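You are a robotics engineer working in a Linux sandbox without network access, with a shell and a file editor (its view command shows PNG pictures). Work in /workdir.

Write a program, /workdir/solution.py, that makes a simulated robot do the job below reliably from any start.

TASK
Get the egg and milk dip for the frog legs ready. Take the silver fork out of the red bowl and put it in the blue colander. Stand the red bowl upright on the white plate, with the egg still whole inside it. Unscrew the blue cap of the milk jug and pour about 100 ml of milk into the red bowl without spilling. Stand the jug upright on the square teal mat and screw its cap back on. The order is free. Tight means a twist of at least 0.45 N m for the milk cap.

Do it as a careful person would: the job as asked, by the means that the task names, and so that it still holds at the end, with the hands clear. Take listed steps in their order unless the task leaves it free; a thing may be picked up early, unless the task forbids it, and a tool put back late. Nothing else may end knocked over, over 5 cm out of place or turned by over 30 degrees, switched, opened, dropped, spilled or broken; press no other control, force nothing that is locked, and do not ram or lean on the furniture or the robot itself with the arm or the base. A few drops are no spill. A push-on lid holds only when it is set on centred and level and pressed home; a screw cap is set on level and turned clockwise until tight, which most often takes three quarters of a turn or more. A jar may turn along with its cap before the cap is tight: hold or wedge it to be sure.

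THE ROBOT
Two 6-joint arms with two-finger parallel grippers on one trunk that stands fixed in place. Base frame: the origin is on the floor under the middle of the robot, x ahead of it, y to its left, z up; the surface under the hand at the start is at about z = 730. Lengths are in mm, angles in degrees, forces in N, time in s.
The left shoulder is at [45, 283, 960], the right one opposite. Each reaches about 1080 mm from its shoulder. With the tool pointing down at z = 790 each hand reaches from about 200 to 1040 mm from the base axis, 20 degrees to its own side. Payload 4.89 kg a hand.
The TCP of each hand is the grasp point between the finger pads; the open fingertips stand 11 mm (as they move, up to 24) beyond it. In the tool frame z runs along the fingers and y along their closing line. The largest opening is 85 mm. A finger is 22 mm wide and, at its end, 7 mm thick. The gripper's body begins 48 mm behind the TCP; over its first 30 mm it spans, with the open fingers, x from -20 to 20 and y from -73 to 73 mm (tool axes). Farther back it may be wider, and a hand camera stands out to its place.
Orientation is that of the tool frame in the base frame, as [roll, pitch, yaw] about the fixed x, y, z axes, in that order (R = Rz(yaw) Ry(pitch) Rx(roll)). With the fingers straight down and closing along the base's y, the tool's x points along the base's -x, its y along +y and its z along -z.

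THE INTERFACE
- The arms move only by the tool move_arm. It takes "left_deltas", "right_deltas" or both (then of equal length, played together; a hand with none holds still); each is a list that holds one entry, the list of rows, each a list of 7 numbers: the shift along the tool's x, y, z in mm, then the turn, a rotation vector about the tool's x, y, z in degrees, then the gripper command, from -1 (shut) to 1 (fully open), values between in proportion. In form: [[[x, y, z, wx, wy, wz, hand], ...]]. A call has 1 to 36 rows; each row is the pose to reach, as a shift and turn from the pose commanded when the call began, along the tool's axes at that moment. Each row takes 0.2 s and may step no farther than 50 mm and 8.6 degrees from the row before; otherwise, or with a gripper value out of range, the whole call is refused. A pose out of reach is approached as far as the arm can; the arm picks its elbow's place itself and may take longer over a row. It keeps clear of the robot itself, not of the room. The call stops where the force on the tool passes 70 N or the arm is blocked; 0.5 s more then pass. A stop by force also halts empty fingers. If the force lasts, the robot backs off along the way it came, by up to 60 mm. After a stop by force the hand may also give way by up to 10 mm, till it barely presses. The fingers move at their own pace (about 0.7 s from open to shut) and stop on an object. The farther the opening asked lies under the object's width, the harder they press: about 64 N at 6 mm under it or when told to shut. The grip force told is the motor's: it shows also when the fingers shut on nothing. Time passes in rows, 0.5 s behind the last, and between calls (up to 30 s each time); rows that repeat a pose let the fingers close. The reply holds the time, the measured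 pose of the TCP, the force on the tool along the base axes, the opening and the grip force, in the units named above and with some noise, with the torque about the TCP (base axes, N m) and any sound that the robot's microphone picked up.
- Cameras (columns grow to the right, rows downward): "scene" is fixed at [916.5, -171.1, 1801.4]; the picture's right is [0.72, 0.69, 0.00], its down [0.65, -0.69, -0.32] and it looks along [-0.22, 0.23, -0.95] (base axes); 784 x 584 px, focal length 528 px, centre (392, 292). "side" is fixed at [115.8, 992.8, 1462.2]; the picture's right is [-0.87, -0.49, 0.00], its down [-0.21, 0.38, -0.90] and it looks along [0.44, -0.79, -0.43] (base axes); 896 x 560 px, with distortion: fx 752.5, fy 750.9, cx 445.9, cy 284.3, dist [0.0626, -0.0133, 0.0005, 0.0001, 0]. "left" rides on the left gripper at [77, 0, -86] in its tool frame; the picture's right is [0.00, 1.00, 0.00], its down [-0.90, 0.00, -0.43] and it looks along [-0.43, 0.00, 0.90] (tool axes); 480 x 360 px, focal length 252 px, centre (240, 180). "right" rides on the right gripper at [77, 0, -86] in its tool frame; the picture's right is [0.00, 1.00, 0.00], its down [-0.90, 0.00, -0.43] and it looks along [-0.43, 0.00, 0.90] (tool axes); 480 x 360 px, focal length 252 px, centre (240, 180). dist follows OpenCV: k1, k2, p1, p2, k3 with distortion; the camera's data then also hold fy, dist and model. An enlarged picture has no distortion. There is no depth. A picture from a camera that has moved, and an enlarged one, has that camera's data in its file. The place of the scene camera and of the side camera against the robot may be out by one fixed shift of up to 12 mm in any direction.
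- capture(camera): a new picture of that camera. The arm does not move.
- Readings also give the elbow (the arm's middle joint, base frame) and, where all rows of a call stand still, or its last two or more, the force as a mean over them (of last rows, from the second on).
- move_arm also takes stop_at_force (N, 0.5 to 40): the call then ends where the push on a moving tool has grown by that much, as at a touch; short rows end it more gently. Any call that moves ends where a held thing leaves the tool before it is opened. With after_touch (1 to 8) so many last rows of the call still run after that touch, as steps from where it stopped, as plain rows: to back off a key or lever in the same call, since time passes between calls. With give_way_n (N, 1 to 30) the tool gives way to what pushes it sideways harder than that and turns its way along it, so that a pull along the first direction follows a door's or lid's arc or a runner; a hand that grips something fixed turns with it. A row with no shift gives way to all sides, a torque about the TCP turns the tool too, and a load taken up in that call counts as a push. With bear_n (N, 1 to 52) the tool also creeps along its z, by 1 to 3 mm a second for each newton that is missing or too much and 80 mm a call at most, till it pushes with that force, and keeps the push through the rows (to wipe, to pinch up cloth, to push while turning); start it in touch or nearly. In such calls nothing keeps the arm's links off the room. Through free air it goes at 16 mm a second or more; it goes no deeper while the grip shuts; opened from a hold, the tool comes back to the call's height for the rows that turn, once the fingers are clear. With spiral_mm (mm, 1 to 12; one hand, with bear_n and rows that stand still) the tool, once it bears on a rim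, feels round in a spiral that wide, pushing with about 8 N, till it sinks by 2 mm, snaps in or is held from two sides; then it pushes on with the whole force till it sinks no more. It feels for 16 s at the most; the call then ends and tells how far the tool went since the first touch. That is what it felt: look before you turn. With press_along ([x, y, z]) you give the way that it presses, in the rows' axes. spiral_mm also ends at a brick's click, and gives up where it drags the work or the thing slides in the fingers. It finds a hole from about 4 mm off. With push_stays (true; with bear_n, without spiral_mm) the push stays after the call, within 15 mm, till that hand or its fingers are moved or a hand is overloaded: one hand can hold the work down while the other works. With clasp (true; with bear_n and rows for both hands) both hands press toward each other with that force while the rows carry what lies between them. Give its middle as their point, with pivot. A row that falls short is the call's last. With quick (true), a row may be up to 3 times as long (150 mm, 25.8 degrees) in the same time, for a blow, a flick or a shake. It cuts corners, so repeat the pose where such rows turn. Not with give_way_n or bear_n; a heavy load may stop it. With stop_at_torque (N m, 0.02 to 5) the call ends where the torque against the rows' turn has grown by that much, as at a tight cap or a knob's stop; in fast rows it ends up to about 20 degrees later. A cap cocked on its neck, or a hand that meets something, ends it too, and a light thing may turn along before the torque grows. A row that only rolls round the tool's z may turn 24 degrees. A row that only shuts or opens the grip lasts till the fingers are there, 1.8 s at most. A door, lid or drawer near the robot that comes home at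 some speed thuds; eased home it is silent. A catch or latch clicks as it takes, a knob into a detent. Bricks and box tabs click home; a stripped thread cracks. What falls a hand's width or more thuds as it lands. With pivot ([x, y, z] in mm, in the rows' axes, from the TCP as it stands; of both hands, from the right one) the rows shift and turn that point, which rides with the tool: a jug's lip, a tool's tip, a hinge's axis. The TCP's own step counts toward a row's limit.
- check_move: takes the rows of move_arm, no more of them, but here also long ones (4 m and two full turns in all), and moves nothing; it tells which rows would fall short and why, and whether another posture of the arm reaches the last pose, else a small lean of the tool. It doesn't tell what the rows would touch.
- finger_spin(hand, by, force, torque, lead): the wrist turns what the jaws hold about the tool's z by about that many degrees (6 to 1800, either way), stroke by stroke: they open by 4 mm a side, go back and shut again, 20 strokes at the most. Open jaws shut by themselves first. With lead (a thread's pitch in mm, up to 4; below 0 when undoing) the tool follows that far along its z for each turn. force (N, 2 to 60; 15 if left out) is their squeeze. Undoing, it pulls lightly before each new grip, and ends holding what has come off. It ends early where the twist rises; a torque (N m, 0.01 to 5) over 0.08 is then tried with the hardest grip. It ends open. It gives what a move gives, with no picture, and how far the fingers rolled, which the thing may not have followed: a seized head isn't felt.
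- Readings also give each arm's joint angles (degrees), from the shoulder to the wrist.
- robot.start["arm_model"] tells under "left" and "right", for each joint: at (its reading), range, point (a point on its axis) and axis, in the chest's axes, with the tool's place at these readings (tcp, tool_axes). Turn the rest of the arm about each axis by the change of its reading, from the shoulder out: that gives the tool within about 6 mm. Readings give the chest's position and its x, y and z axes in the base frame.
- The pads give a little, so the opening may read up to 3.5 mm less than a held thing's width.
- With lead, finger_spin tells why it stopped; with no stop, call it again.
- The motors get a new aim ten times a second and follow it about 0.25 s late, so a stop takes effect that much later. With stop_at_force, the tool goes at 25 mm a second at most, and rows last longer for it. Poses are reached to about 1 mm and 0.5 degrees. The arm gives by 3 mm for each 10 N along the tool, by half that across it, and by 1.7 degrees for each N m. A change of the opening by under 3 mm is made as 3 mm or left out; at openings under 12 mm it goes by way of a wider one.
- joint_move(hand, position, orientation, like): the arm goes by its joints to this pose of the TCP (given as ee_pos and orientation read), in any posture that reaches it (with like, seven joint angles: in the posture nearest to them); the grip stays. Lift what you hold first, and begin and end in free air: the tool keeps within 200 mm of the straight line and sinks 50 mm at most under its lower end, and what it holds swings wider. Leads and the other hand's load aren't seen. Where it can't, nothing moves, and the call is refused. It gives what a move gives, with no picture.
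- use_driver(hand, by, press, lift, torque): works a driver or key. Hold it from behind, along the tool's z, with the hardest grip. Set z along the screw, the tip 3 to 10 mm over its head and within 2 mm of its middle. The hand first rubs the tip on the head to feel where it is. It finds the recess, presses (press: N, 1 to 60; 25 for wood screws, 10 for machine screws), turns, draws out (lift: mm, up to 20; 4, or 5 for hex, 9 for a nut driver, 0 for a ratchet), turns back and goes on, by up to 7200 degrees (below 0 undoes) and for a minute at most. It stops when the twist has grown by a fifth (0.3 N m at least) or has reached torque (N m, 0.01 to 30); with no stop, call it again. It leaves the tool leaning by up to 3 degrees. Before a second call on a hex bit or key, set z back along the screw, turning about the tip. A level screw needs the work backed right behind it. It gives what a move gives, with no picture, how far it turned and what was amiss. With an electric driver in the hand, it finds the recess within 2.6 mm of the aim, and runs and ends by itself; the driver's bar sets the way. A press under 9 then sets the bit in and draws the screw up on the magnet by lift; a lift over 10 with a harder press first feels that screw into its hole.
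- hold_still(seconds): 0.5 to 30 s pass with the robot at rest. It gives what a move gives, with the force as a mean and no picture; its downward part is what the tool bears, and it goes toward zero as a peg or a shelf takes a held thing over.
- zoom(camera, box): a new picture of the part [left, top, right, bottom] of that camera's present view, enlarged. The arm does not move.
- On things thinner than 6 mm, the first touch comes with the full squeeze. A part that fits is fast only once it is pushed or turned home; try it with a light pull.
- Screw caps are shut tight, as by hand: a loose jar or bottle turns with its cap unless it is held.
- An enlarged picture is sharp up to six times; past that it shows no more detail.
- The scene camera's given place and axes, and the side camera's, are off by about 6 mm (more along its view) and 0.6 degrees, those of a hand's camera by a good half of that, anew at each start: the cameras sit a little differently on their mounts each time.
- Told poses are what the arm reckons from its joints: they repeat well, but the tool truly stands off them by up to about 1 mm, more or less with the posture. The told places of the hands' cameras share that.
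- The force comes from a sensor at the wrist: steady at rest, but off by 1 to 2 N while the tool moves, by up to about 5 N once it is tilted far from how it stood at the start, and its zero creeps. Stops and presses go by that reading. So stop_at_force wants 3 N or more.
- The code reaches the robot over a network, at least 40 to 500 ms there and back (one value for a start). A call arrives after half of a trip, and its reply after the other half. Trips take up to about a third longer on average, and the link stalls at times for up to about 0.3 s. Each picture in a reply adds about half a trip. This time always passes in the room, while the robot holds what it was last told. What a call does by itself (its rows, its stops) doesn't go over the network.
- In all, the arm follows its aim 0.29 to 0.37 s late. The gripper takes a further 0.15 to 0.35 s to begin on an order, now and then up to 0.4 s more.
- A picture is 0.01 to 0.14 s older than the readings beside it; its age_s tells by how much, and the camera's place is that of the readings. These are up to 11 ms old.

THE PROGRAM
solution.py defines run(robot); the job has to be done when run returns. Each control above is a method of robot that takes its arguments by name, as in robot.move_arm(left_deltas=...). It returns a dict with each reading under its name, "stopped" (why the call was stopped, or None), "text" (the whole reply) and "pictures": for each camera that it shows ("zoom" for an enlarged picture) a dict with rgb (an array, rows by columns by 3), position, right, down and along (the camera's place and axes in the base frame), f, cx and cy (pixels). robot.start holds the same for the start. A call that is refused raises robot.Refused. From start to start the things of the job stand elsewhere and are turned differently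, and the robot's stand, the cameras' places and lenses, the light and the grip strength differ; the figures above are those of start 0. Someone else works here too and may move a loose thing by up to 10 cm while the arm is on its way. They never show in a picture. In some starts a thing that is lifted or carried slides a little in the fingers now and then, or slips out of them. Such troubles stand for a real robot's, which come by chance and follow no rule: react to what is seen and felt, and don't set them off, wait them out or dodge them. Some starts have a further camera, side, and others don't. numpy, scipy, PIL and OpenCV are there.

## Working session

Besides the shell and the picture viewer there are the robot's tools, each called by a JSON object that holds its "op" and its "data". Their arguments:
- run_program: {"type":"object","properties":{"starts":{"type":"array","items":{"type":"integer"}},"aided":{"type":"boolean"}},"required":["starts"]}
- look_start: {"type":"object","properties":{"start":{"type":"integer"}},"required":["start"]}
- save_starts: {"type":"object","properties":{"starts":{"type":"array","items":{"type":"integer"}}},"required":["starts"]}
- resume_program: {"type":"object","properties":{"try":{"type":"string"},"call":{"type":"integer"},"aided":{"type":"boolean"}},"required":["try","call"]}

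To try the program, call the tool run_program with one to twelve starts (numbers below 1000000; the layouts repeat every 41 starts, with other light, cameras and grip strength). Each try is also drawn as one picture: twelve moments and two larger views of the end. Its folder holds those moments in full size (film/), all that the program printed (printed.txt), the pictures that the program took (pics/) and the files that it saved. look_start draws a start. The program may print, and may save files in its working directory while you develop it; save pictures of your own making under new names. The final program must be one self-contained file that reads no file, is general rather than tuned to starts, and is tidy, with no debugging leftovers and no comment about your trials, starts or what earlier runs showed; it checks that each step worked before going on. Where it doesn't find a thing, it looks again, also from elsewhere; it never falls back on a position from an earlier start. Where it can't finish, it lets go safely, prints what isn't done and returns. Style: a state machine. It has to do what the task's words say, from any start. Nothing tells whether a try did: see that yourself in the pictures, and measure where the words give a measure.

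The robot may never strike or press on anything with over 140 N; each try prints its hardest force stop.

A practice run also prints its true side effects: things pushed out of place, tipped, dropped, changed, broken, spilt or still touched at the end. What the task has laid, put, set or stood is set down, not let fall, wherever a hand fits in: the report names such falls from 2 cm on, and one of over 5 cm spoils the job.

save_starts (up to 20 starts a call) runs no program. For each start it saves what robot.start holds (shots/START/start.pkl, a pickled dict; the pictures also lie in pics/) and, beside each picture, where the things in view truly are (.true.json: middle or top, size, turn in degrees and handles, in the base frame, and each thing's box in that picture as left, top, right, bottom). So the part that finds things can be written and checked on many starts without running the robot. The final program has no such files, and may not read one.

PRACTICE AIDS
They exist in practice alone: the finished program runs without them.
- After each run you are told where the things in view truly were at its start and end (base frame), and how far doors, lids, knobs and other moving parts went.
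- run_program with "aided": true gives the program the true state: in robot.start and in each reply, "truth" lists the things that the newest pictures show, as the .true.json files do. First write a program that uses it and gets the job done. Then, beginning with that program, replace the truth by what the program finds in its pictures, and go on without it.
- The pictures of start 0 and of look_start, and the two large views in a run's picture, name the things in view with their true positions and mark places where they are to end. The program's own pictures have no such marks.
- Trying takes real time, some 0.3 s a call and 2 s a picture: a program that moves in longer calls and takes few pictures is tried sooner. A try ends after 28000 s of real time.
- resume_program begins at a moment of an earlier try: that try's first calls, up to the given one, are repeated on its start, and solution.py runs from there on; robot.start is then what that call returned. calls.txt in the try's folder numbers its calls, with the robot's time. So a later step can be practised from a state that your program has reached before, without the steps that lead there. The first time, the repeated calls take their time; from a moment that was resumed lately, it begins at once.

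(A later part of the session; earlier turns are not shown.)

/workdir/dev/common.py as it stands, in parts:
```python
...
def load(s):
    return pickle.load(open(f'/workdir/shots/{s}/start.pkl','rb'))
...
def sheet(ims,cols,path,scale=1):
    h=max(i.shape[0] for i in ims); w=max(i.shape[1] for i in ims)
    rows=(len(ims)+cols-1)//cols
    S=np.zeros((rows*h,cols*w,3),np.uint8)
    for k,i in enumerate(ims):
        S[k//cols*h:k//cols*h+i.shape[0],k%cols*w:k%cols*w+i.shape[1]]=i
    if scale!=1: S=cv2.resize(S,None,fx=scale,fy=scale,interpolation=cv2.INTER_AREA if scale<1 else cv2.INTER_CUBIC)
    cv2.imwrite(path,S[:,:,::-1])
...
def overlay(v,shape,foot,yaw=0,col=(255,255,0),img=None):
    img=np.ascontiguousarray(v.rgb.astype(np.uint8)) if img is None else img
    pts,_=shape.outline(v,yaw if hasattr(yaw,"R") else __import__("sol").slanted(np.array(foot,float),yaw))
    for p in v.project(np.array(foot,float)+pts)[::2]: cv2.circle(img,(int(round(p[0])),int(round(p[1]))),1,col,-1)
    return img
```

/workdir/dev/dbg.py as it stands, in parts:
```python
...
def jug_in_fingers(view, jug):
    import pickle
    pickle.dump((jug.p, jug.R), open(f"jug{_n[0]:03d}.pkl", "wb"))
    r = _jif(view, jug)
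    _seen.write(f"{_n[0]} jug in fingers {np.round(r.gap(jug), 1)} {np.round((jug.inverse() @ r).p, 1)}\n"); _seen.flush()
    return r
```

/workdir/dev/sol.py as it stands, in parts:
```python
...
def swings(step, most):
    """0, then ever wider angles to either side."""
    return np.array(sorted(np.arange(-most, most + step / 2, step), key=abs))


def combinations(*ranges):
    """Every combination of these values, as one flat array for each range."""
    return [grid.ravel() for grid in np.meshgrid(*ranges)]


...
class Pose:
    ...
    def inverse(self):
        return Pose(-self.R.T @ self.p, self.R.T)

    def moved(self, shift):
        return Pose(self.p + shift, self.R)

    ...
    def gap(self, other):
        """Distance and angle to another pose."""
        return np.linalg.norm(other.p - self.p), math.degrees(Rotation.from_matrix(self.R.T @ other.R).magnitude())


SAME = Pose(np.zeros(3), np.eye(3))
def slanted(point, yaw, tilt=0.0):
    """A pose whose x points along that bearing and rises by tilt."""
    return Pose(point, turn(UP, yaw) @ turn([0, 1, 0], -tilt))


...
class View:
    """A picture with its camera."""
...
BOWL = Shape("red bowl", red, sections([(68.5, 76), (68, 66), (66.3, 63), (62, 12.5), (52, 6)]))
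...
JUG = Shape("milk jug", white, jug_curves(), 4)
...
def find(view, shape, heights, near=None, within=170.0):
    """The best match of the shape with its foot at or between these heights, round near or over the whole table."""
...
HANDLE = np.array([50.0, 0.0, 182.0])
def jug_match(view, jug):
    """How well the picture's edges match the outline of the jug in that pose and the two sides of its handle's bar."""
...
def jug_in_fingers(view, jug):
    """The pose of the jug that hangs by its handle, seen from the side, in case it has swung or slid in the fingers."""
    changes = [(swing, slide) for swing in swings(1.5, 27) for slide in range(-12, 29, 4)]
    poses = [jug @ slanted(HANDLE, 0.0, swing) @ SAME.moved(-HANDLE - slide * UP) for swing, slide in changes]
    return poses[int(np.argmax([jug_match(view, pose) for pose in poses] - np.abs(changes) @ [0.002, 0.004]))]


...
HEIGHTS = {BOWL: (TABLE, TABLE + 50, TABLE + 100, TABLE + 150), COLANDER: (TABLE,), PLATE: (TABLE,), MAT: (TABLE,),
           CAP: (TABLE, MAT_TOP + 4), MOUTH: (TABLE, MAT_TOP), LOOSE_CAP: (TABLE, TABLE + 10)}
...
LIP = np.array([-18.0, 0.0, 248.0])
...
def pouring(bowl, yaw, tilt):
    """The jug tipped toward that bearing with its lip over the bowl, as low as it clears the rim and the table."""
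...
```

View /workdir/dev/out/s54.png

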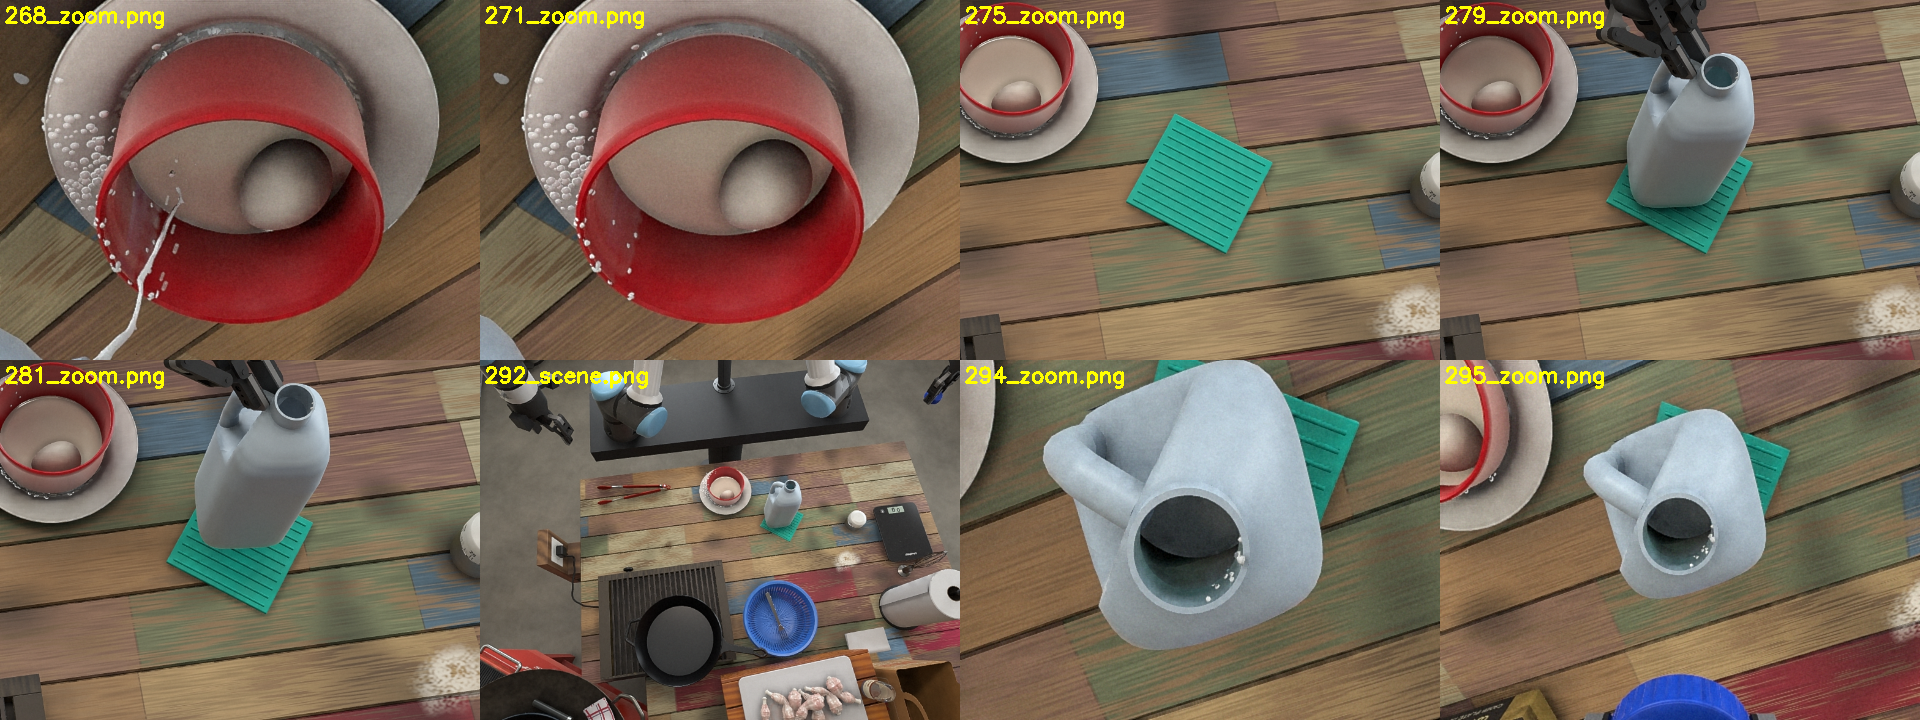

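```bash
cd /workdir/runs/037_start54; python3 - <<'E'
import glob,cv2,sys,numpy as np
sys.path.insert(0,'/workdir/dev')
from common import sheet
fs=sorted(glob.glob('pics/*.png'))
i=[k for k,f in enumerate(fs) if f.endswith('left.png') and 150<int(f[5:8])<260]
print([fs[k] for k in i])
sel=[f for f in fs[i[0]:] if int(f[5:8])<=268]
print(len(sel))
sel=sel[:1]+sel[1::max(1,len(sel)//14)]
ims=[]
for f in sel[:16]:
    im=cv2.resize(cv2.imread(f)[:,:,::-1],(480,360)).copy(); cv2.putText(im,f[5:],(4,22),0,0.7,(255,255,0),2); ims.append(im)
sheet(ims,4,'/workdir/dev/out/s54.png',0.9)
E
cat /workdir/dev/src/40_parts.py
```

```text
['pics/216_left.png']
25


# ---------------------------------------------------------------- the jug's handle, the fork, the egg and the milk

FORK_TILT = 34.0
HANDLE = np.array([50.0, 0.0, 182.0])


def jug_match(view, jug):
    """How well the picture's edges match the outline of the jug in that pose and the two sides of its handle's bar."""
    scale = view.scale(jug @ (180 * UP))

    def edged(points, normals, full):
        offset, strength = edges(view, plain, view.project(points), normals, 3 * scale)
        return np.minimum(strength / full, 1) / (1 + (offset / scale / 2) ** 2)

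    bar = jug @ BAR
    across = BAR_RADIUS * unit(np.cross(np.gradient(bar, axis=0), bar - view.pose.p))
    normals = unit(view.project(bar + across) - view.project(bar))
    sides = np.minimum(edged(bar + across, normals, 0.08), edged(bar - across, normals, 0.08))
    points, normals = JUG.outline(view, jug)
    return edged(jug.p + points, normals, 0.25).mean() + 0.5 * sides.mean()


def handle_bearing(view, foot):
    """Which way the standing jug's handle points; None if that is unclear."""
    yaws = np.arange(-180.0, 180.0, 2.0)
    scores = np.array([jug_match(view, slanted(foot, yaw)) for yaw in yaws])
    best = yaws[np.argmax(scores)]
    return best if scores.max() > 0.08 + scores[np.abs(wrap(yaws - best)) > 25].max() else None


def jug_in_fingers(view, jug):
    """The pose of the jug that hangs by its handle, seen from the side, in case it has swung or slid in the fingers."""
    changes = [(swing, slide) for swing in swings(1.5, 27) for slide in range(-12, 29, 4)]
    poses = [jug @ slanted(HANDLE, 0.0, swing) @ SAME.moved(-HANDLE - slide * UP) for swing, slide in changes]
    return poses[int(np.argmax([jug_match(view, pose) for pose in poses] - np.abs(changes) @ [0.002, 0.004]))]


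def bowl_in_fingers(view, bowl):
    """A sighting of the bowl that hangs by its rim, in case it has slid down in the fingers and sags."""
    return surest(fit(view, BOWL, bowl.moved(-slide * UP), 15.0, leaning=True) for slide in (0, 15, 30))


def fork_along(view, colour, points, bearings, tilt):
    """Of the lines through these points, the one where the fork's handle stands out and hides that colour; or None."""
    outward = heading(bearings) * math.cos(math.radians(tilt)) + UP * math.sin(math.radians(tilt))
    marks = np.linspace(-45, 20, 22)
    middle = points[:, None] + outward[:, None] * marks[:, None]
    half = np.interp(marks, (-45, 20), (5.0, 7.0))[:, None] * heading(bearings + 90)[:, None]
    a, b, c, d = (view.sample(plain, view.project(middle + share * half)) for share in (-1.5, -0.5, 0.5, 1.5))
    left, across, right = (np.linalg.norm(step, axis=-1) for step in (a - b, b - c, c - d))
    contrast = np.clip((np.minimum(left, right) - across) / 0.1, 0, 1)
    scores = np.mean(contrast * (1 - view.sample(colour, view.project(middle))), axis=1)
    if scores.max() < 0.3:
        return None
    best = (scores > 0.85 * scores.max()) & (np.linalg.norm(points - points[np.argmax(scores)], axis=1) < 10)
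    return slanted(points[best].mean(0), bearing(outward[best].mean(0)), tilt)


def fork_in_bowl(view, bowl):
    """The fork's pose where it leans on the bowl's rim, with x toward the end of its handle; or None."""
    rim, skew = combinations(np.arange(0.0, 360.0, 1.0), np.arange(-40.0, 41.0, 2.5))
    return fork_along(view, red, bowl + 67 * heading(rim) + 79 * UP, rim + skew, FORK_TILT)


def fork_in_colander(view, colander):
    """The pose of the fork's handle where it lies in the colander; or None."""
    out, rim, skew = combinations((40.0, 55.0), np.arange(0.0, 360.0, 2.0), np.arange(-45.0, 46.0, 3.0))
    return fork_along(view, blue, colander + out[:, None] * heading(rim) + 30 * UP, rim + skew, 0.0)


def fork_fallen(before, view):
    """The middle of a bar of the fork's size that shows now and didn't before, with x along it; or None."""
    grid = level_grid(*WORKTOP, TABLE + 30, 3.0)
    change = np.linalg.norm(view.from_above(plain, grid)[0] - before.from_above(plain, grid)[0], axis=-1)
    offsets = level_grid((-90, -90), (91, 91), 0.0, 3.0)
    matches = []
    for yaw in np.arange(0.0, 180.0, 4.0):
        along, across = np.abs(offsets @ heading(yaw)), np.abs(offsets @ heading(yaw + 90))
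        bar, flanks = (along < 85) & (across < 5), (along < 85) & (np.abs(across - 22) < 7)
        match = cv2.filter2D(np.minimum(change / 0.15, 1), -1, bar / bar.sum() - 1.3 * flanks / flanks.sum())
        matches.append((match.max(), slanted(grid[np.unravel_index(np.argmax(match), match.shape)], yaw)))
    score, middle = max(matches, key=lambda entry: entry[0])
    return middle if score > 0.25 else None


def fork_near(view, middle):
    """The middle of the lying fork as a close view shows it, given about where it is; or None."""
    out, aside, skew = combinations((-50.0, 50.0), np.arange(-40.0, 40.0), np.arange(-12.0, 13.0, 2.0))
    points = middle @ np.column_stack([out, aside, 0 * out])
    handle = fork_along(view, gaudy, points, middle.yaw + skew + 180 * (out < 0), 0.0)
    return None if handle is None else handle @ SAME.moved([-50.0, 0.0, 0.0])


def egg_in_bowl(view, bowl):
    """Where the egg lies in the bowl, seen from above before there is milk; or None."""
    grid = level_grid(bowl - 62, bowl + 62, bowl[2] + 27, 2.0)
    pale = (view.from_above(milky, grid)[0] > 0.55) & (np.linalg.norm(grid[..., :2] - bowl[:2], axis=-1) < 60)
    depth = 2.0 * cv2.distanceTransform(pale.astype(np.uint8), cv2.DIST_L2, 3)
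    return grid[np.unravel_index(np.argmax(depth), depth.shape)] if depth.max() > 14 else None


def milk_level(view, bowl):
    """How high over the bowl's foot the milk stands on the far wall; 0 where there is no pool."""
    far = heading(bearing(bowl - view.pose.p) + np.arange(-56.0, 57.0, 2.0))[:, None]
    heights = np.arange(45.0, -4.0, -0.2)
    wall = np.interp(heights, (5, 76), (53.5, 64.5))[:, None] * far + heights[:, None] * UP
    pale = view.sample(milky, view.project(bowl + wall))
    rise = pale[:, 10:] - pale[:, :-10]
    pooled = np.minimum.accumulate(cv2.blur(pale, (15, 1))[:, ::-1], axis=1)[:, ::-1][:, 10:] > 0.4
    at = np.argmax(rise * pooled, axis=1)
    levels = np.where((rise * pooled).max(1) > 0.2, heights[at + 5], 0.0)
    return float(np.percentile(levels, 40))
```

View /workdir/dev/out/s54.png

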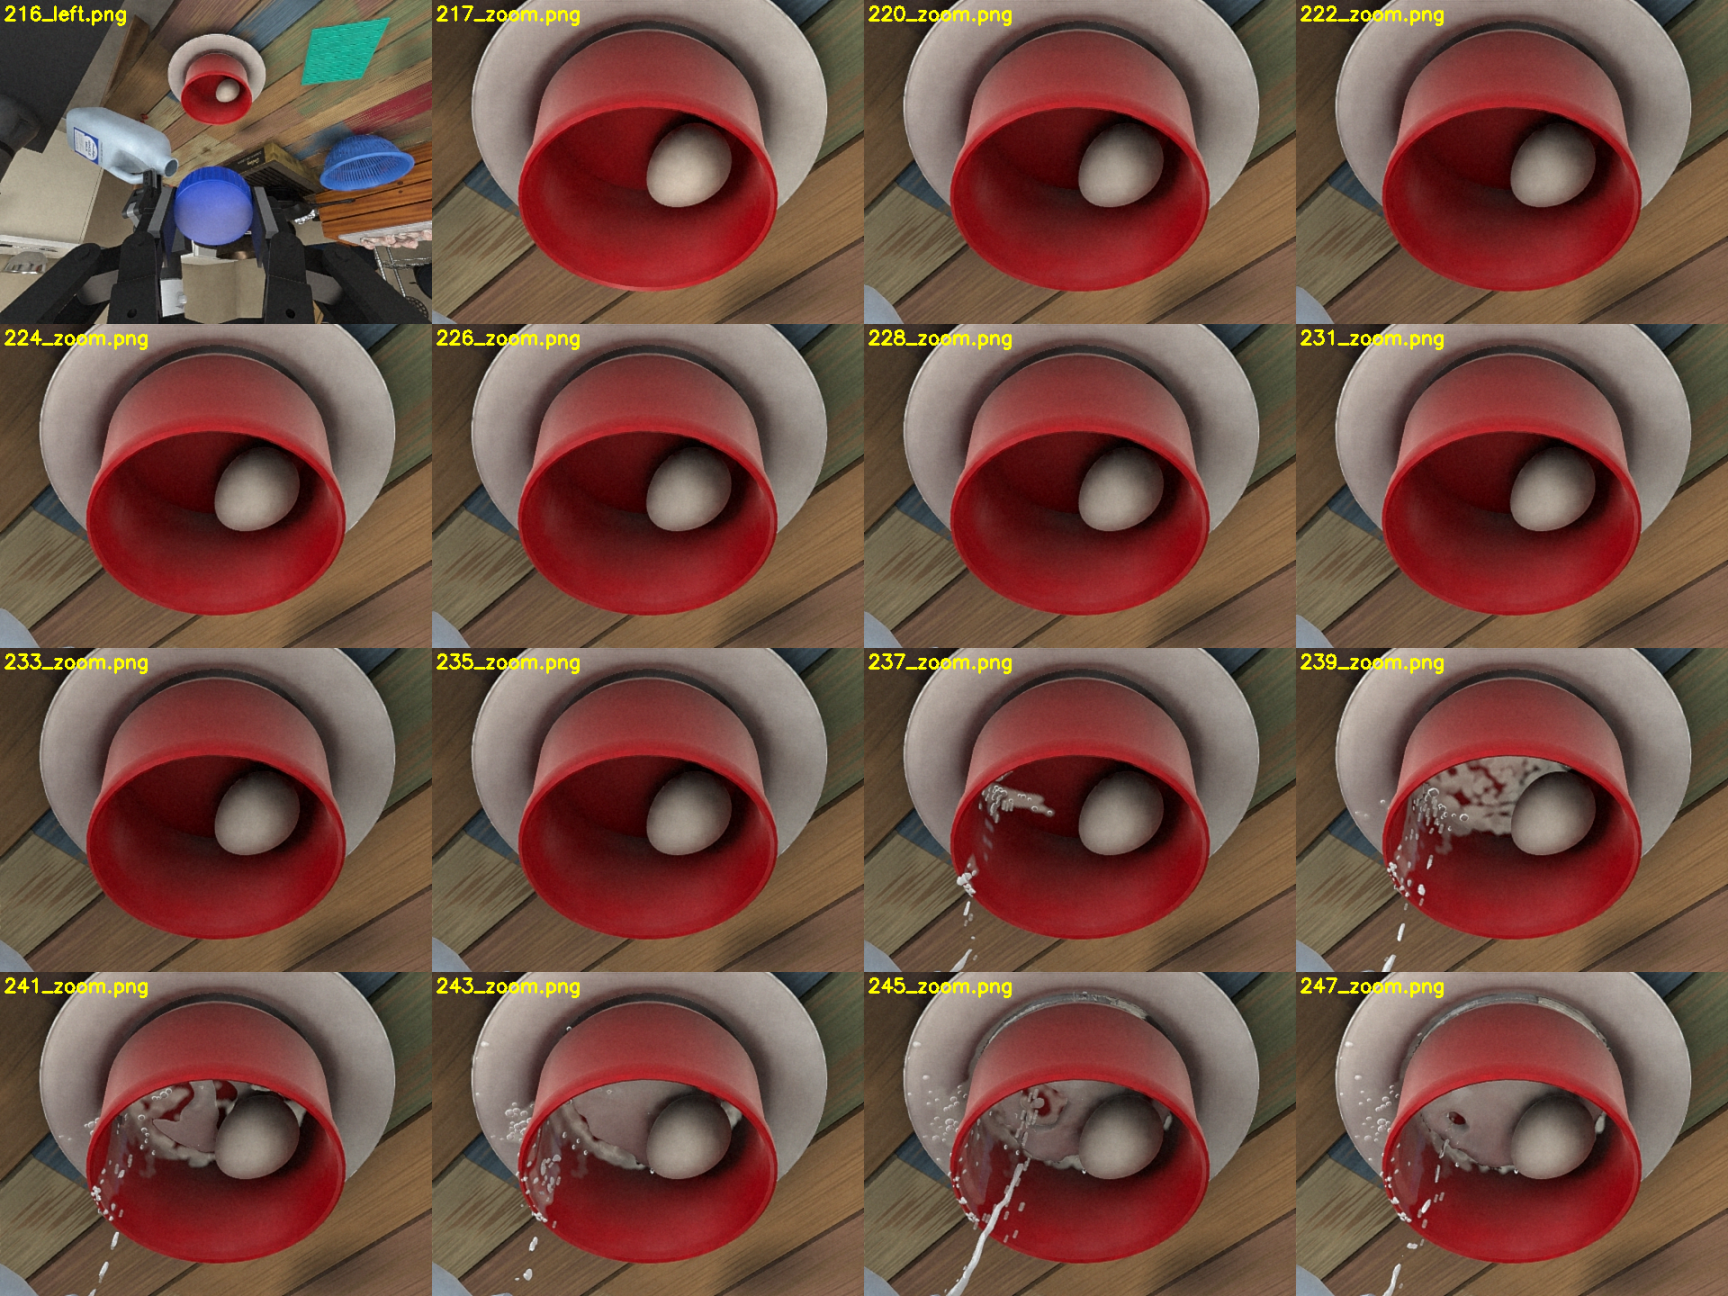

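```bash
cd /workdir/dev; cat > plates.py <<'E'
"""last gauge picture of each try"""
import glob,cv2,sys,json,numpy as np
from common import sheet
ims=[]
for run in sys.argv[1:]:
  for d in sorted(glob.glob(f'/workdir/runs/{run}_*'),key=lambda d:int(d.split('start')[1])):
    fs=sorted(glob.glob(d+'/pics/*_zoom.json')); J=[json.load(open(f)) for f in fs]
    key=[tuple(np.round(np.array(j.get('position',[0,0,0]))/4)) +(round(j.get('f',0)),) for j in J]
    best=max(set(key),key=key.count); f=[f for f,k in zip(fs,key) if k==best][-1]
    im=cv2.resize(cv2.imread(f.replace('.json','.png'))[:,:,::-1],(480,360)).copy(); cv2.putText(im,d.split('/')[-1],(4,22),0,0.7,(255,255,0),2); ims.append(im)
sheet(ims,6 if len(ims)>12 else 4,'/workdir/dev/out/plates.png',0.66 if len(ims)>12 else 0.8)
E
python3 plates.py 031 037; cd ../runs; grep -H "jug in fingers" 0[23]*/seen.txt | sed 's/.seen.txt//; s/jug in fingers//' | awk -F: '{a[$1]=a[$1] " |" $2} END {for (k in a) print k, a[k]}' | sort | cut -c1-200
```

```text
021_start10  |144  [0. 0.] |208  [0. 0.]
021_start11  |144  [0. 0.] |204  [0. 0.]
021_start12  |145  [0. 0.] |213  [0. 0.]
021_start123  |147  [0. 0.] |209  [0. 0.]
021_start13  |161  [0. 0.] |243  [0. 0.]
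021_start14  |146  [0. 0.] |216  [0. 0.]
021_start15  |144  [0. 0.] |204  [0. 0.]
021_start16  |144  [0. 0.] |206  [0. 0.]
021_start2  |147  [0. 0.] |203  [0. 0.]
021_start7  |144  [0. 0.] |210  [0. 0.]
021_start8  |144  [0. 0.] |216  [0. 0.]
021_start82  |148  [0. 0.] |207  [0. 0.]
023_start17  |149  [4. 0.] [ 0.  0. -4.] |214  [16.5  4.5] [14.7  0.  -7.3]
023_start18  |150  [9.7 3. ] [-9.7  0.  -1.1] |221  [9.9 3. ] [-9.5 -0.   2.9]
023_start19  |149  [0. 0.] [0. 0. 0.] |210  [0. 0.] [0. 0. 0.]
023_start20  |149  [8. 0.] [ 0.  0. -8.] |212  [0. 0.] [0. 0. 0.]
023_start21  |149  [14.2  1.5] [  5.1   0.  -13.2] |211  [4.9 1.5] [-4.7  0.   1.4] |222  [0. 0.] [0. 0. 0.] |233  [0. 0.] [0. 0. 0.] |244  [0. 0.] [0. 0. 0.] |255  [0. 0.] [0. 0. 0.]
023_start22  |151  [0. 0.] [0. 0. 0.] |208  [4. 0.] [-0. -0.  4.]
023_start23  |149  [4.9 1.5] [ 4.8 -0.  -1.2] |222  [0. 0.] [0. 0. 0.]
023_start24  |166  [4.9 1.5] [ 4.8  0.  -1.2] |242  [16.2  4.5] [-13.8   0.    8.5]
023_start25  |150  [4. 0.] [-0. -0. -4.] |209  [4. 0.] [0. 0. 4.]
023_start26  |149  [0. 0.] [0. 0. 0.] |214  [7.2 1.5] [ 4.9  0.  -5.2]
023_start27  |149  [5.5 1.5] [-4.9  0.  -2.6] |211  [0. 0.] [0. 0. 0.]
023_start28  |163  [4. 0.] [ 0.  0. -4.] |232  [21.  6.] [-18.3   0.   10.2]
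024_start29  |148  [0. 0.] [0. 0. 0.] |216  [0. 0.] [0. 0. 0.]
024_start30  |147  [0. 0.] [0. 0. 0.] |217  [24.7  7.5] [-23.3  -0.    8.1]
024_start31  |148  [19.8  6. ] [19.3  0.  -4.2] |216  [0. 0.] [0. 0. 0.]
024_start32  |148  [0. 0.] [ 0. -0.  0.] |204  [4.9 1.5] [-4.7  0.   1.4]
024_start33  |148  [0. 0.] [0. 0. 0.] |212  [4.9 1.5] [-4.7 -0.   1.4]
024_start34  |164  [0. 0.] [0. 0. 0.] |236  [24.7  7.5] [-23.3   0.    8.1]
024_start35  |164  [0. 0.] [0. 0. 0.] |220  [0. 0.] [0. 0. 0.]
024_start36  |148  [0. 0.] [0. 0. 0.] |212  [0. 0.] [0. 0. 0.]
024_start37  |152  [0. 0.] [0. 0. 0.] |220  [4.9 1.5] [-4.7  0.   1.4]
024_start38  |148  [0. 0.] [0. 0. 0.] |216  [0. 0.] [ 0.  0. -0.]
024_start39  |147  [4.9 1.5] [-4.7 -0.   1.4] |216  [14.8  4.5] [-14.1   0.    4.5]
024_start40  |148  [4.9 1.5] [ 4.8  0.  -1.2] |222  [19.8  6. ] [19.3  0.  -4.2] |249  [0. 0.] [ 0. -0.  0.]
025_start6  |153  [5.4 1.5] [4.7 0.  2.8] |221  [0. 0.] [0. 0. 0.]
025_start7  |199  [0. 0.] [0. 0. 0.] |259  [14.8  4.5] [-14.1   0.    4.5]
026_start10  |189  [9.9 3. ] [-9.5  0.   2.9] |252  [4.9 1.5] [ 4.8  0.  -1.2]
026_start7  |163  [4.9 1.5] [-4.7  0.   1.4] |231  [4.9 1.5] [-4.7  0.   1.4]
030_start3  |151  [0. 0.] [0. 0. 0.] |214  [4. 0.] [0. 0. 4.]
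030_start6  |189  [0. 0.] [0. 0. 0.] |255  [0. 0.] [ 0.  0. -0.]
030_start8  |170  [19.8  6. ] [19.3  0.  -4.2] |239  [4.9 1.5] [-4.7  0.   1.4]
035_start42  |167  [4.9 1.5] [ 4.8  0.  -1.2] |230  [9.9 3. ] [ 9.6 -0.  -2.4]
035_start53  |150  [0. 0.] [0. 0. 0.] |206  [30.8  7.5] [ 25.7  -0.  -16.9] |234  [7.2 1.5] [ 4.9  0.  -5.2]
038_start54  |149  [0. 0.] [0. 0. 0.] |204  [9.5 3. ] [9.4 0.  1.6]
```

View /workdir/dev/out/plates.png

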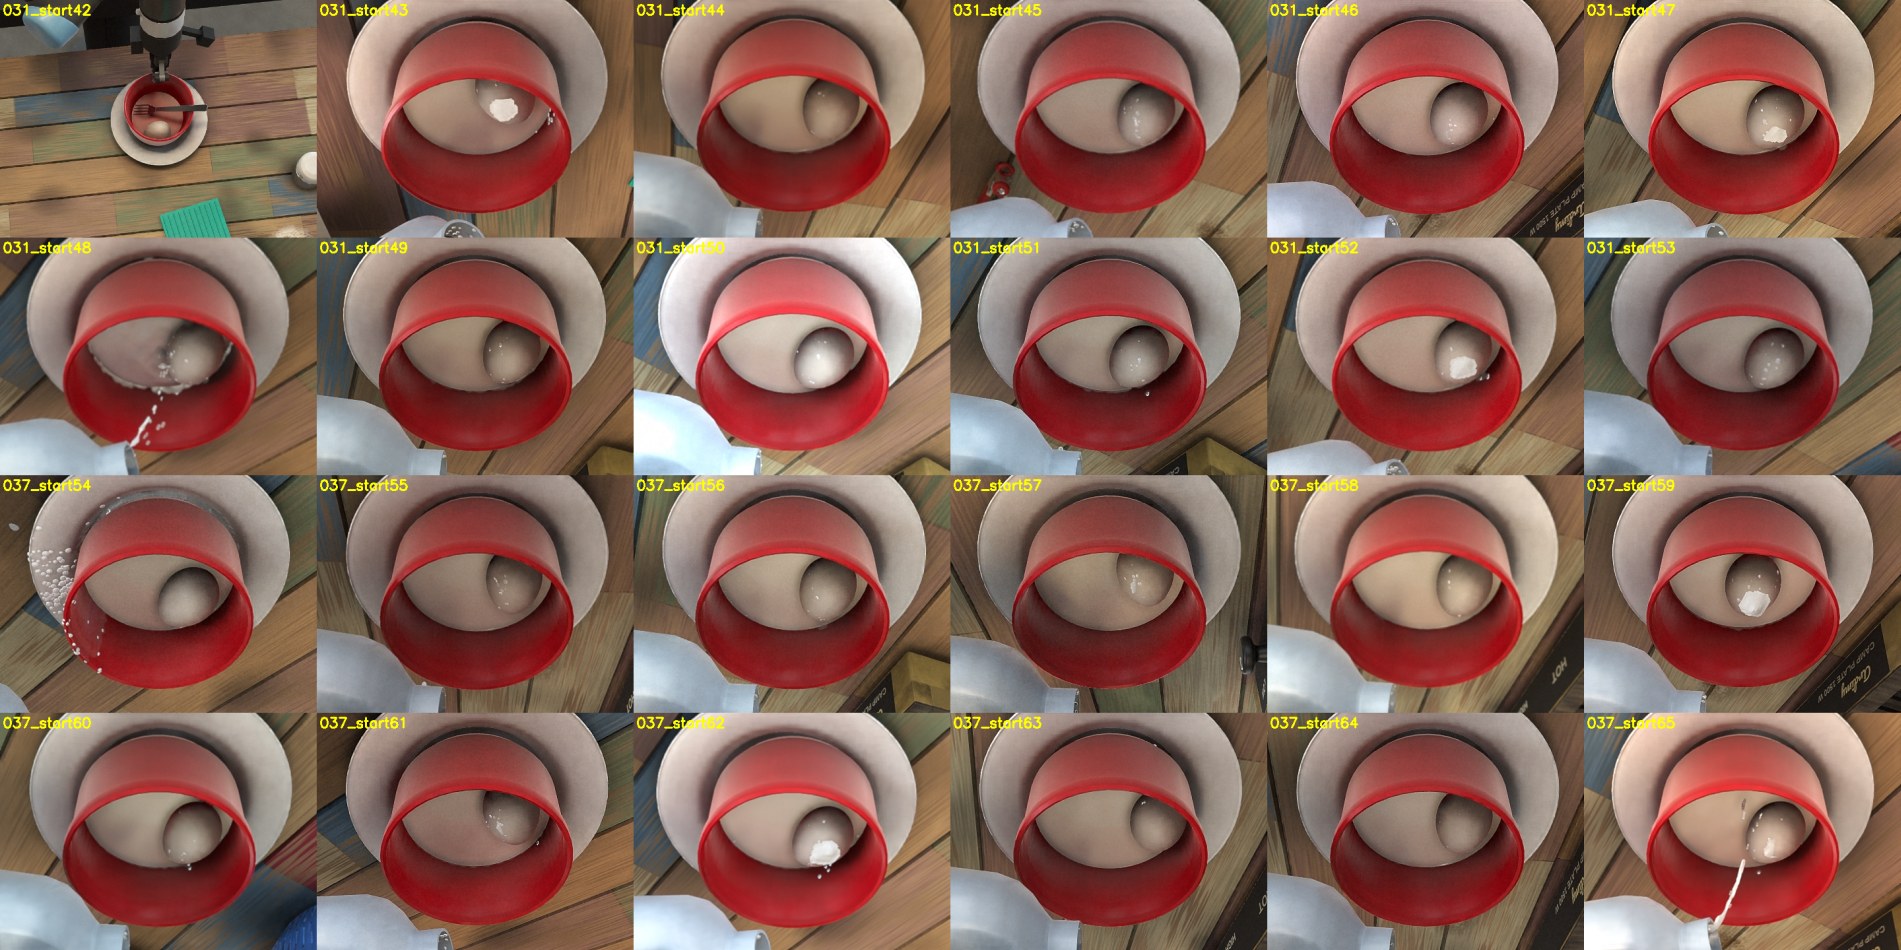

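```bash
cd /workdir/dev; cat src/20_view.py | sed -n 1,60p; cat > t51.py <<'E'
import json,time,sys
from sol import *
from common import *
def pv(path):
    j=json.load(open(path+'.json')); j['rgb']=cv2.imread(path+'.png')[:,:,::-1]; return View(j)
v=pv('/workdir/runs/037_start54/pics/216_left')
bowl=find(v,BOWL,HEIGHTS[BOWL],np.array([369,-60,736.]),30).foot; print(bowl)
best=[]
t=time.time()
for yaw in (53,58,63):
    jug=pouring(bowl,yaw,60)
    ch=[(s,d,x) for s in swings(2,30) for d in range(-12,70,4) for x in range(-24,25,6)]
    P=[jug@slanted(HANDLE,0.0,s)@SAME.moved(-HANDLE-[x,0,d]) for s,d,x in ch]
    sc=np.array([jug_match(v,p) for p in P]); k=np.argsort(-sc)[:3]; print(yaw,[(ch[i],round(sc[i],2)) for i in k],time.time()-t,len(ch)); best.append((sc[k[0]],P[k[0]],jug))
sc,P,jug=max(best,key=lambda b:b[0])
old=jug_in_fingers(v,jug); print('old',jug_match(v,old),(jug.inverse()@old).p,old.gap(jug))
img=overlay(v,JUG,P.p,P); overlay(v,JUG,jug.p,jug,(255,0,0),img); overlay(v,JUG,old.p,old,(0,255,0),img)
sheet([img[60:260,40:280]],1,'out/j.png',4)
E
python3 t51.py
```

```text
# ---------------------------------------------------------------- pictures

class View:
    """A picture with its camera."""

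    def __init__(self, picture):
        self.rgb = np.asarray(picture["rgb"], np.float32)
        self.height, self.width = self.rgb.shape[:2]
        self.f = float(picture["f"])
        self.centre = np.array([picture["cx"], picture["cy"]], float) - 0.5
        u, _, vt = np.linalg.svd(np.column_stack([picture["right"], picture["down"], picture["along"]]))
        self.pose = Pose(np.array(picture["position"], float), u @ vt)
        self.maps = {}

    def project(self, points):
        local = (np.asarray(points, float) - self.pose.p) @ self.pose.R
        return self.centre + self.f * local[..., :2] / np.maximum(local[..., 2:], 1.0)

    def on_plane(self, pixels, z):
        """Where the rays through these pixels meet the level plane at height z."""
        xy = (np.asarray(pixels, float) - self.centre) / self.f
        rays = np.concatenate([xy, np.ones_like(xy[..., :1])], -1) @ self.pose.R.T
        return self.pose.p + rays * (z - self.pose.p[2]) / np.minimum(rays[..., 2:], -1e-6)

    def scale(self, point):
        """Pixels per mm at that point."""
        return self.f / max((point - self.pose.p) @ self.pose.R[:, 2], 1.0)

    def shows(self, pixels, margin=0):
        return ((pixels >= margin) & (pixels <= np.array([self.width, self.height]) - 1 - margin)).all(-1)

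    def map(self, colour):
        """How much each pixel has of that colour."""
        if colour not in self.maps:
            self.maps[colour] = colour(cv2.GaussianBlur(self.rgb, (0, 0), 0.8)).astype(np.float32)
        return self.maps[colour]

    def sample(self, colour, pixels):
        flat = np.clip(pixels, -9, 9999).astype(np.float32).reshape(-1, pixels.shape[-2], 2)
        values = cv2.remap(self.map(colour), flat, None, cv2.INTER_LINEAR, borderMode=cv2.BORDER_REPLICATE)
        return values.reshape(pixels.shape[:-1] + values.shape[2:])

    def from_above(self, colour, grid):
        """That colour's map at a grid of points in the room, and where the picture covers the grid."""
        pixels = self.project(grid).astype(np.float32)
        return cv2.remap(self.map(colour), pixels, None, cv2.INTER_LINEAR), self.shows(pixels)


def shares(rgb):
    return np.moveaxis(rgb / (rgb.sum(-1, keepdims=True) + 25), -1, 0)


def red(rgb):
    excess = rgb[..., 0] - rgb[..., 1:].max(-1)
    return np.clip(np.minimum((excess / (rgb.sum(-1) + 25) - 0.1) / 0.22, excess / 100), 0, 1)


def blue(rgb):
    r, _, b = shares(rgb)
[368.13312217 -61.43529194 730.        ]
53 [((np.float64(0.0), 44, -12), np.float64(0.73)), ((np.float64(-2.0), 44, -12), np.float64(0.72)), ((np.float64(0.0), 48, -12), np.float64(0.71))] 8.704650640487671 5859
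58 [((np.float64(-2.0), 56, -12), np.float64(0.95)), ((np.float64(-2.0), 60, -12), np.float64(0.92)), ((np.float64(-2.0), 52, -12), np.float64(0.87))] 16.64046835899353 5859
63 [((np.float64(0.0), 64, -6), np.float64(0.76)), ((np.float64(-4.0), 68, -12), np.float64(0.76)), ((np.float64(0.0), 60, -6), np.float64(0.75))] 24.486666917800903 5859
old 0.5107407069420025 [ 1.13686838e-13  0.00000000e+00 -4.00000000e+00] (np.float64(4.00000000000002), 0.0)
```

View /workdir/dev/out/j.png

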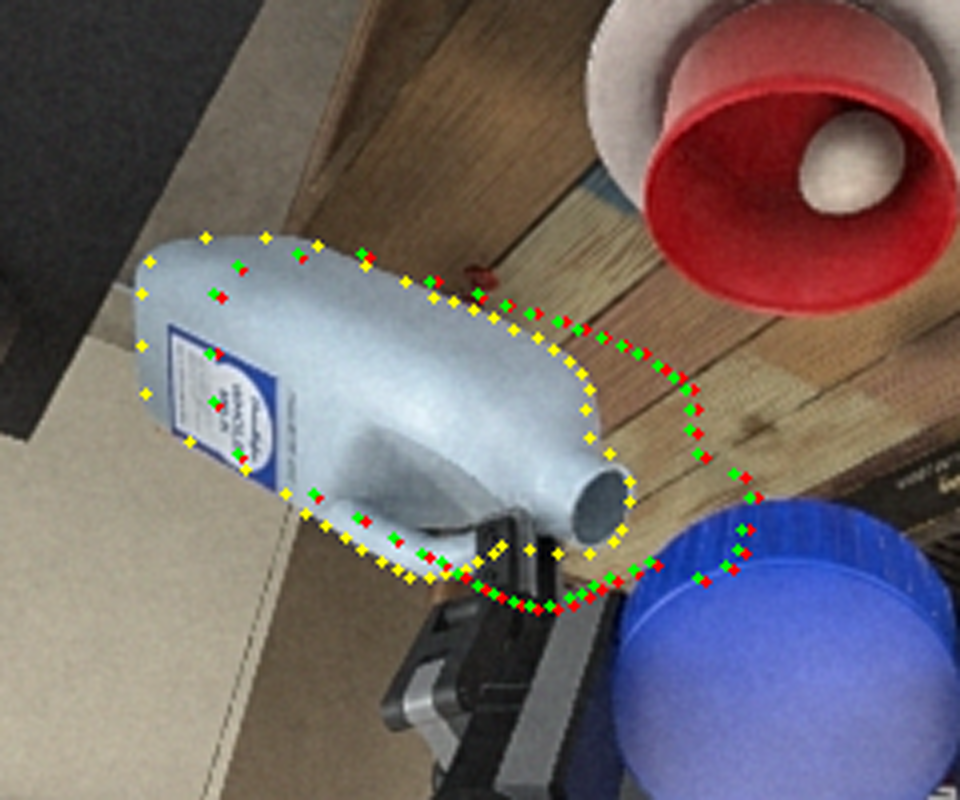

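```bash
cd /workdir/dev; cat > t52.py <<'E'
import glob,pickle,os,sys,time,json
from sol import *
import sol
from common import *
def new(view, jug):
    def hanging(swing, out, slide):
        return jug @ slanted(HANDLE, 0.0, swing) @ SAME.moved([out, 0.0, -slide] - HANDLE)
    def best(*ranges):
        changes = np.column_stack(combinations(*ranges))
        doubt = np.minimum(np.abs(changes) @ [0.002, 0.008, 0.004], 0.15)
        return changes[np.argmax([jug_match(view, hanging(*change)) for change in changes] - doubt)]
    rough = best(swings(3, 27), (-8, 0, 8, 16), range(-12, 67, 6))
    ch=best(*(value + swings(step, 2 * step) for value, step in zip(rough, (1, 2, 2))))
    return hanging(*ch),ch
rng=np.random.default_rng(int(sys.argv[1]))
fs=sorted(glob.glob('/workdir/runs/0[23][03-9]*/jug*.pkl'))[int(sys.argv[1])::2]
for f in fs:
    n=int(f[-7:-4]); d=os.path.dirname(f)
    try: pic,p,R=pickle.load(open(f'{d}/v{n:03d}.pkl','rb'))
    except FileNotFoundError: continue
    v=View(pic); v.pose=Pose(p,R); jug=Pose(*pickle.load(open(f,'rb')))
    old=jug_in_fingers(v,jug); P,ch=new(v,jug)
    s,o,sl=rng.uniform(-12,12),rng.uniform(-4,12),rng.uniform(25,58)
    fake=P@(slanted(HANDLE,0.0,s)@SAME.moved([o,0,-sl]-HANDLE)).inverse()
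    Q,ch2=new(v,fake)
    e=lambda a,b:(round(np.linalg.norm(a@LIP-b@LIP)),round(np.linalg.norm(a.p-b.p)))
    print(d[14:],n,'tilt %2.0f'%math.degrees(math.acos(jug.R[2,2])),'old %.2f new %.2f'%(jug_match(v,old),jug_match(v,P)),ch.tolist(),e(old,P),'| slid: %.2f'%jug_match(v,Q),e(P,Q),'<<<' if max(e(P,Q))>10 or max(e(old,P))>10 else '',flush=True)
E
(python3 t52.py 0 > out/a.txt &); python3 t52.py 1 > out/b.txt; sleep 8; sort out/a.txt out/b.txt
```

```text
023_start17 149 tilt 60 old 0.58 new 0.63 [-1.0, 2.0, 6.0] (3, 2) | slid: 0.65 (1, 2) 
023_start17 214 tilt  0 old 0.73 new 0.87 [2.0, 2.0, 0.0] (3, 1) | slid: 0.86 (6, 7) 
023_start18 150 tilt 60 old 0.54 new 0.54 [-3.0, 0.0, 4.0] (0, 0) | slid: 0.55 (5, 5) 
023_start18 221 tilt  0 old 0.72 new 0.80 [-4.0, 2.0, -2.0] (4, 3) | slid: 0.66 (38, 38) <<<
023_start19 149 tilt 60 old 0.49 new 0.50 [1.0, 0.0, 0.0] (2, 3) | slid: 0.53 (1, 2) 
023_start19 210 tilt  0 old 0.73 new 0.77 [1.0, -2.0, 0.0] (3, 1) | slid: 0.64 (73, 86) <<<
023_start20 149 tilt 60 old 0.55 new 0.53 [0.0, 0.0, 2.0] (6, 6) | slid: 0.62 (47, 43) <<<
023_start20 212 tilt  0 old 0.65 new 0.65 [-1.0, 0.0, 2.0] (2, 2) | slid: 0.64 (42, 42) <<<
023_start21 149 tilt 60 old 0.54 new 0.53 [1.0, 0.0, 4.0] (1, 2) | slid: 0.40 (65, 75) <<<
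023_start21 211 tilt  0 old 0.68 new 0.69 [-1.0, 0.0, -8.0] (1, 2) | slid: 0.70 (32, 29) <<<
023_start21 222 tilt  0 old 0.67 new 0.67 [0.0, 0.0, -6.0] (2, 2) | slid: 0.58 (58, 67) <<<
023_start21 233 tilt  0 old 0.74 new 0.74 [0.0, 0.0, -8.0] (0, 0) | slid: 0.71 (8, 7) 
023_start21 244 tilt  0 old 0.71 new 0.73 [0.0, 0.0, -6.0] (2, 2) | slid: 0.70 (11, 17) <<<
023_start21 255 tilt  0 old 0.71 new 0.71 [0.0, 0.0, -8.0] (0, 0) | slid: 0.72 (4, 7) 
023_start22 151 tilt 60 old 0.52 new 0.52 [0.0, 0.0, 0.0] (0, 0) | slid: 0.53 (6, 6) 
023_start22 208 tilt  0 old 0.70 new 0.71 [1.0, -2.0, 0.0] (6, 5) | slid: 0.71 (82, 90) <<<
023_start23 149 tilt 60 old 0.49 new 0.54 [1.0, 0.0, 0.0] (2, 3) | slid: 0.54 (4, 4) 
023_start23 222 tilt  0 old 0.59 new 0.78 [-2.0, 4.0, 2.0] (6, 2) | slid: 0.63 (45, 45) <<<
023_start24 166 tilt 60 old 0.51 new 0.54 [0.0, 2.0, 2.0] (5, 4) | slid: 0.42 (40, 40) <<<
023_start24 242 tilt  0 old 0.58 new 0.62 [-7.0, 6.0, 0.0] (16, 13) | slid: 0.61 (14, 12) <<<
023_start25 150 tilt 60 old 0.42 new 0.46 [1.0, 0.0, 2.0] (2, 2) | slid: 0.34 (28, 27) <<<
023_start25 209 tilt  0 old 0.74 new 0.74 [0.0, 0.0, -4.0] (0, 0) | slid: 0.64 (83, 121) <<<
023_start26 149 tilt 60 old 0.53 new 0.54 [0.0, 0.0, -2.0] (2, 2) | slid: 0.55 (39, 33) <<<
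023_start26 214 tilt  0 old 0.71 new 0.74 [2.0, 0.0, 2.0] (3, 3) | slid: 0.76 (100, 152) <<<
023_start27 149 tilt 60 old 0.52 new 0.55 [-1.0, 0.0, 8.0] (5, 5) | slid: 0.55 (3, 4) 
023_start27 211 tilt  0 old 0.63 new 0.63 [0.0, 0.0, 0.0] (0, 0) | slid: 0.59 (33, 41) <<<
023_start28 163 tilt 60 old 0.62 new 0.65 [-2.0, 2.0, 8.0] (3, 1) | slid: 0.62 (2, 2) 
023_start28 232 tilt  0 old 0.77 new 0.83 [-6.0, 2.0, -2.0] (3, 3) | slid: 0.76 (67, 70) <<<
024_start29 148 tilt 60 old 0.51 new 0.53 [-1.0, 0.0, 8.0] (2, 3) | slid: 0.53 (1, 0) 
024_start29 216 tilt  0 old 0.56 new 0.60 [-1.0, -2.0, -2.0] (3, 6) | slid: 0.63 (74, 89) <<<
024_start30 147 tilt 60 old 0.59 new 0.61 [0.0, 0.0, 10.0] (2, 2) | slid: 0.61 (16, 17) <<<
024_start30 217 tilt  0 old 0.71 new 0.73 [-7.0, 0.0, 0.0] (1, 2) | slid: 0.66 (70, 93) <<<
024_start31 148 tilt 60 old 0.64 new 0.65 [4.0, 2.0, 8.0] (7, 7) | slid: 0.65 (1, 1) 
024_start31 216 tilt  0 old 0.72 new 0.83 [-1.0, 2.0, 2.0] (3, 2) | slid: 0.84 (1, 1) 
024_start32 148 tilt 60 old 0.51 new 0.51 [0.0, 0.0, 4.0] (0, 0) | slid: 0.57 (46, 45) <<<
024_start32 204 tilt  0 old 0.72 new 0.73 [-1.0, 0.0, 0.0] (1, 2) | slid: 0.68 (64, 63) <<<
024_start33 148 tilt 60 old 0.53 new 0.52 [-1.0, 0.0, 2.0] (7, 8) | slid: 0.52 (19, 29) <<<
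024_start33 212 tilt  0 old 0.70 new 0.69 [-2.0, 0.0, 0.0] (1, 2) | slid: 0.72 (66, 66) <<<
024_start34 164 tilt 60 old 0.49 new 0.58 [-2.0, 2.0, 4.0] (3, 1) | slid: 0.56 (45, 44) <<<
024_start34 236 tilt  0 old 0.78 new 0.79 [-8.0, 0.0, 0.0] (1, 2) | slid: 0.60 (58, 62) <<<
024_start35 164 tilt 60 old 0.46 new 0.65 [1.0, -2.0, 50.0] (47, 47) | slid: 0.66 (1, 0) <<<
024_start35 220 tilt  1 old 0.78 new 0.82 [0.0, 0.0, -2.0] (2, 2) | slid: 0.60 (50, 50) <<<
024_start36 148 tilt 60 old 0.51 new 0.59 [-1.0, 2.0, 2.0] (3, 2) | slid: 0.53 (11, 15) <<<
024_start36 212 tilt  0 old 0.76 new 0.77 [0.0, 0.0, 2.0] (2, 2) | slid: 0.73 (29, 29) <<<
024_start37 152 tilt 60 old 0.53 new 0.54 [-1.0, 0.0, 8.0] (2, 3) | slid: 0.61 (44, 42) <<<
024_start37 220 tilt  0 old 0.69 new 0.70 [-1.0, 0.0, 0.0] (1, 2) | slid: 0.62 (50, 50) <<<
024_start38 148 tilt 60 old 0.56 new 0.56 [0.0, 0.0, 8.0] (0, 0) | slid: 0.53 (18, 18) <<<
024_start38 216 tilt  0 old 0.62 new 0.62 [0.0, 0.0, 4.0] (0, 0) | slid: 0.55 (88, 152) <<<
024_start39 147 tilt 60 old 0.70 new 0.71 [-3.0, 0.0, 6.0] (2, 2) | slid: 0.70 (10, 10) 
024_start39 216 tilt  0 old 0.72 new 0.72 [-5.0, 0.0, 0.0] (1, 2) | slid: 0.70 (80, 118) <<<
024_start40 148 tilt 60 old 0.50 new 0.71 [-2.0, 8.0, 54.0] (32, 32) | slid: 0.69 (0, 1) <<<
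024_start40 222 tilt  0 old 0.71 new 0.91 [-2.0, 6.0, 26.0] (14, 28) | slid: 0.92 (5, 5) <<<
024_start40 249 tilt  0 old 0.83 new 0.86 [1.0, 0.0, 0.0] (2, 3) | slid: 0.62 (93, 158) <<<
025_start6 153 tilt 60 old 0.90 new 0.93 [1.0, 0.0, -2.0] (2, 2) | slid: 0.95 (5, 4) 
025_start6 221 tilt  0 old 0.93 new 0.93 [0.0, 0.0, 0.0] (0, 0) | slid: 0.92 (2, 2) 
025_start7 199 tilt 60 old 0.78 new 0.78 [0.0, 0.0, 0.0] (0, 0) | slid: 0.78 (3, 2) 
025_start7 259 tilt  0 old 0.64 new 0.66 [-4.0, 0.0, 0.0] (1, 2) | slid: 0.65 (82, 120) <<<
026_start10 189 tilt 60 old 0.86 new 0.87 [-3.0, 0.0, -2.0] (2, 2) | slid: 0.84 (4, 3) 
026_start10 252 tilt  1 old 0.85 new 0.83 [1.0, 0.0, 0.0] (1, 2) | slid: 0.70 (77, 110) <<<
026_start7 163 tilt 60 old 0.79 new 0.83 [-2.0, 0.0, -2.0] (3, 3) | slid: 0.82 (1, 1) 
026_start7 231 tilt  0 old 0.65 new 0.66 [-1.0, 0.0, 2.0] (3, 3) | slid: 0.67 (1, 1) 
030_start3 151 tilt 60 old 0.73 new 0.76 [0.0, 0.0, -2.0] (2, 2) | slid: 0.76 (2, 2) 
030_start3 214 tilt  0 old 0.74 new 0.75 [0.0, 0.0, -2.0] (2, 2) | slid: 0.74 (2, 4) 
030_start6 189 tilt 60 old 0.80 new 0.81 [1.0, 0.0, -2.0] (1, 3) | slid: 0.84 (2, 3) 
030_start6 255 tilt  0 old 0.80 new 0.80 [0.0, 0.0, 0.0] (0, 0) | slid: 0.70 (60, 59) <<<
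030_start8 170 tilt 60 old 0.76 new 0.86 [4.0, 2.0, 4.0] (5, 5) | slid: 0.83 (0, 2) 
030_start8 239 tilt  0 old 0.76 new 0.78 [-2.0, 0.0, 2.0] (2, 2) | slid: 0.81 (3, 3) 
035_start42 167 tilt 60 old 0.84 new 0.84 [1.0, 0.0, 0.0] (1, 2) | slid: 0.84 (3, 2) 
035_start42 230 tilt  0 old 0.75 new 0.76 [4.0, 0.0, 0.0] (2, 3) | slid: 0.75 (5, 5) 
035_start53 150 tilt 60 old 0.72 new 0.72 [0.0, 0.0, 0.0] (0, 0) | slid: 0.71 (2, 2) 
035_start53 206 tilt  1 old 0.51 new 0.52 [7.0, 0.0, 12.0] (1, 2) | slid: 0.45 (44, 55) <<<
035_start53 234 tilt  0 old 0.56 new 0.60 [1.0, 2.0, 6.0] (3, 2) | slid: 0.53 (34, 35) <<<
038_start54 149 tilt 60 old 0.83 new 0.84 [0.0, 0.0, 2.0] (2, 2) | slid: 0.85 (3, 2) 
038_start54 204 tilt  0 old 0.78 new 0.81 [1.0, 2.0, -2.0] (4, 4) | slid: 0.80 (1, 1) 
```

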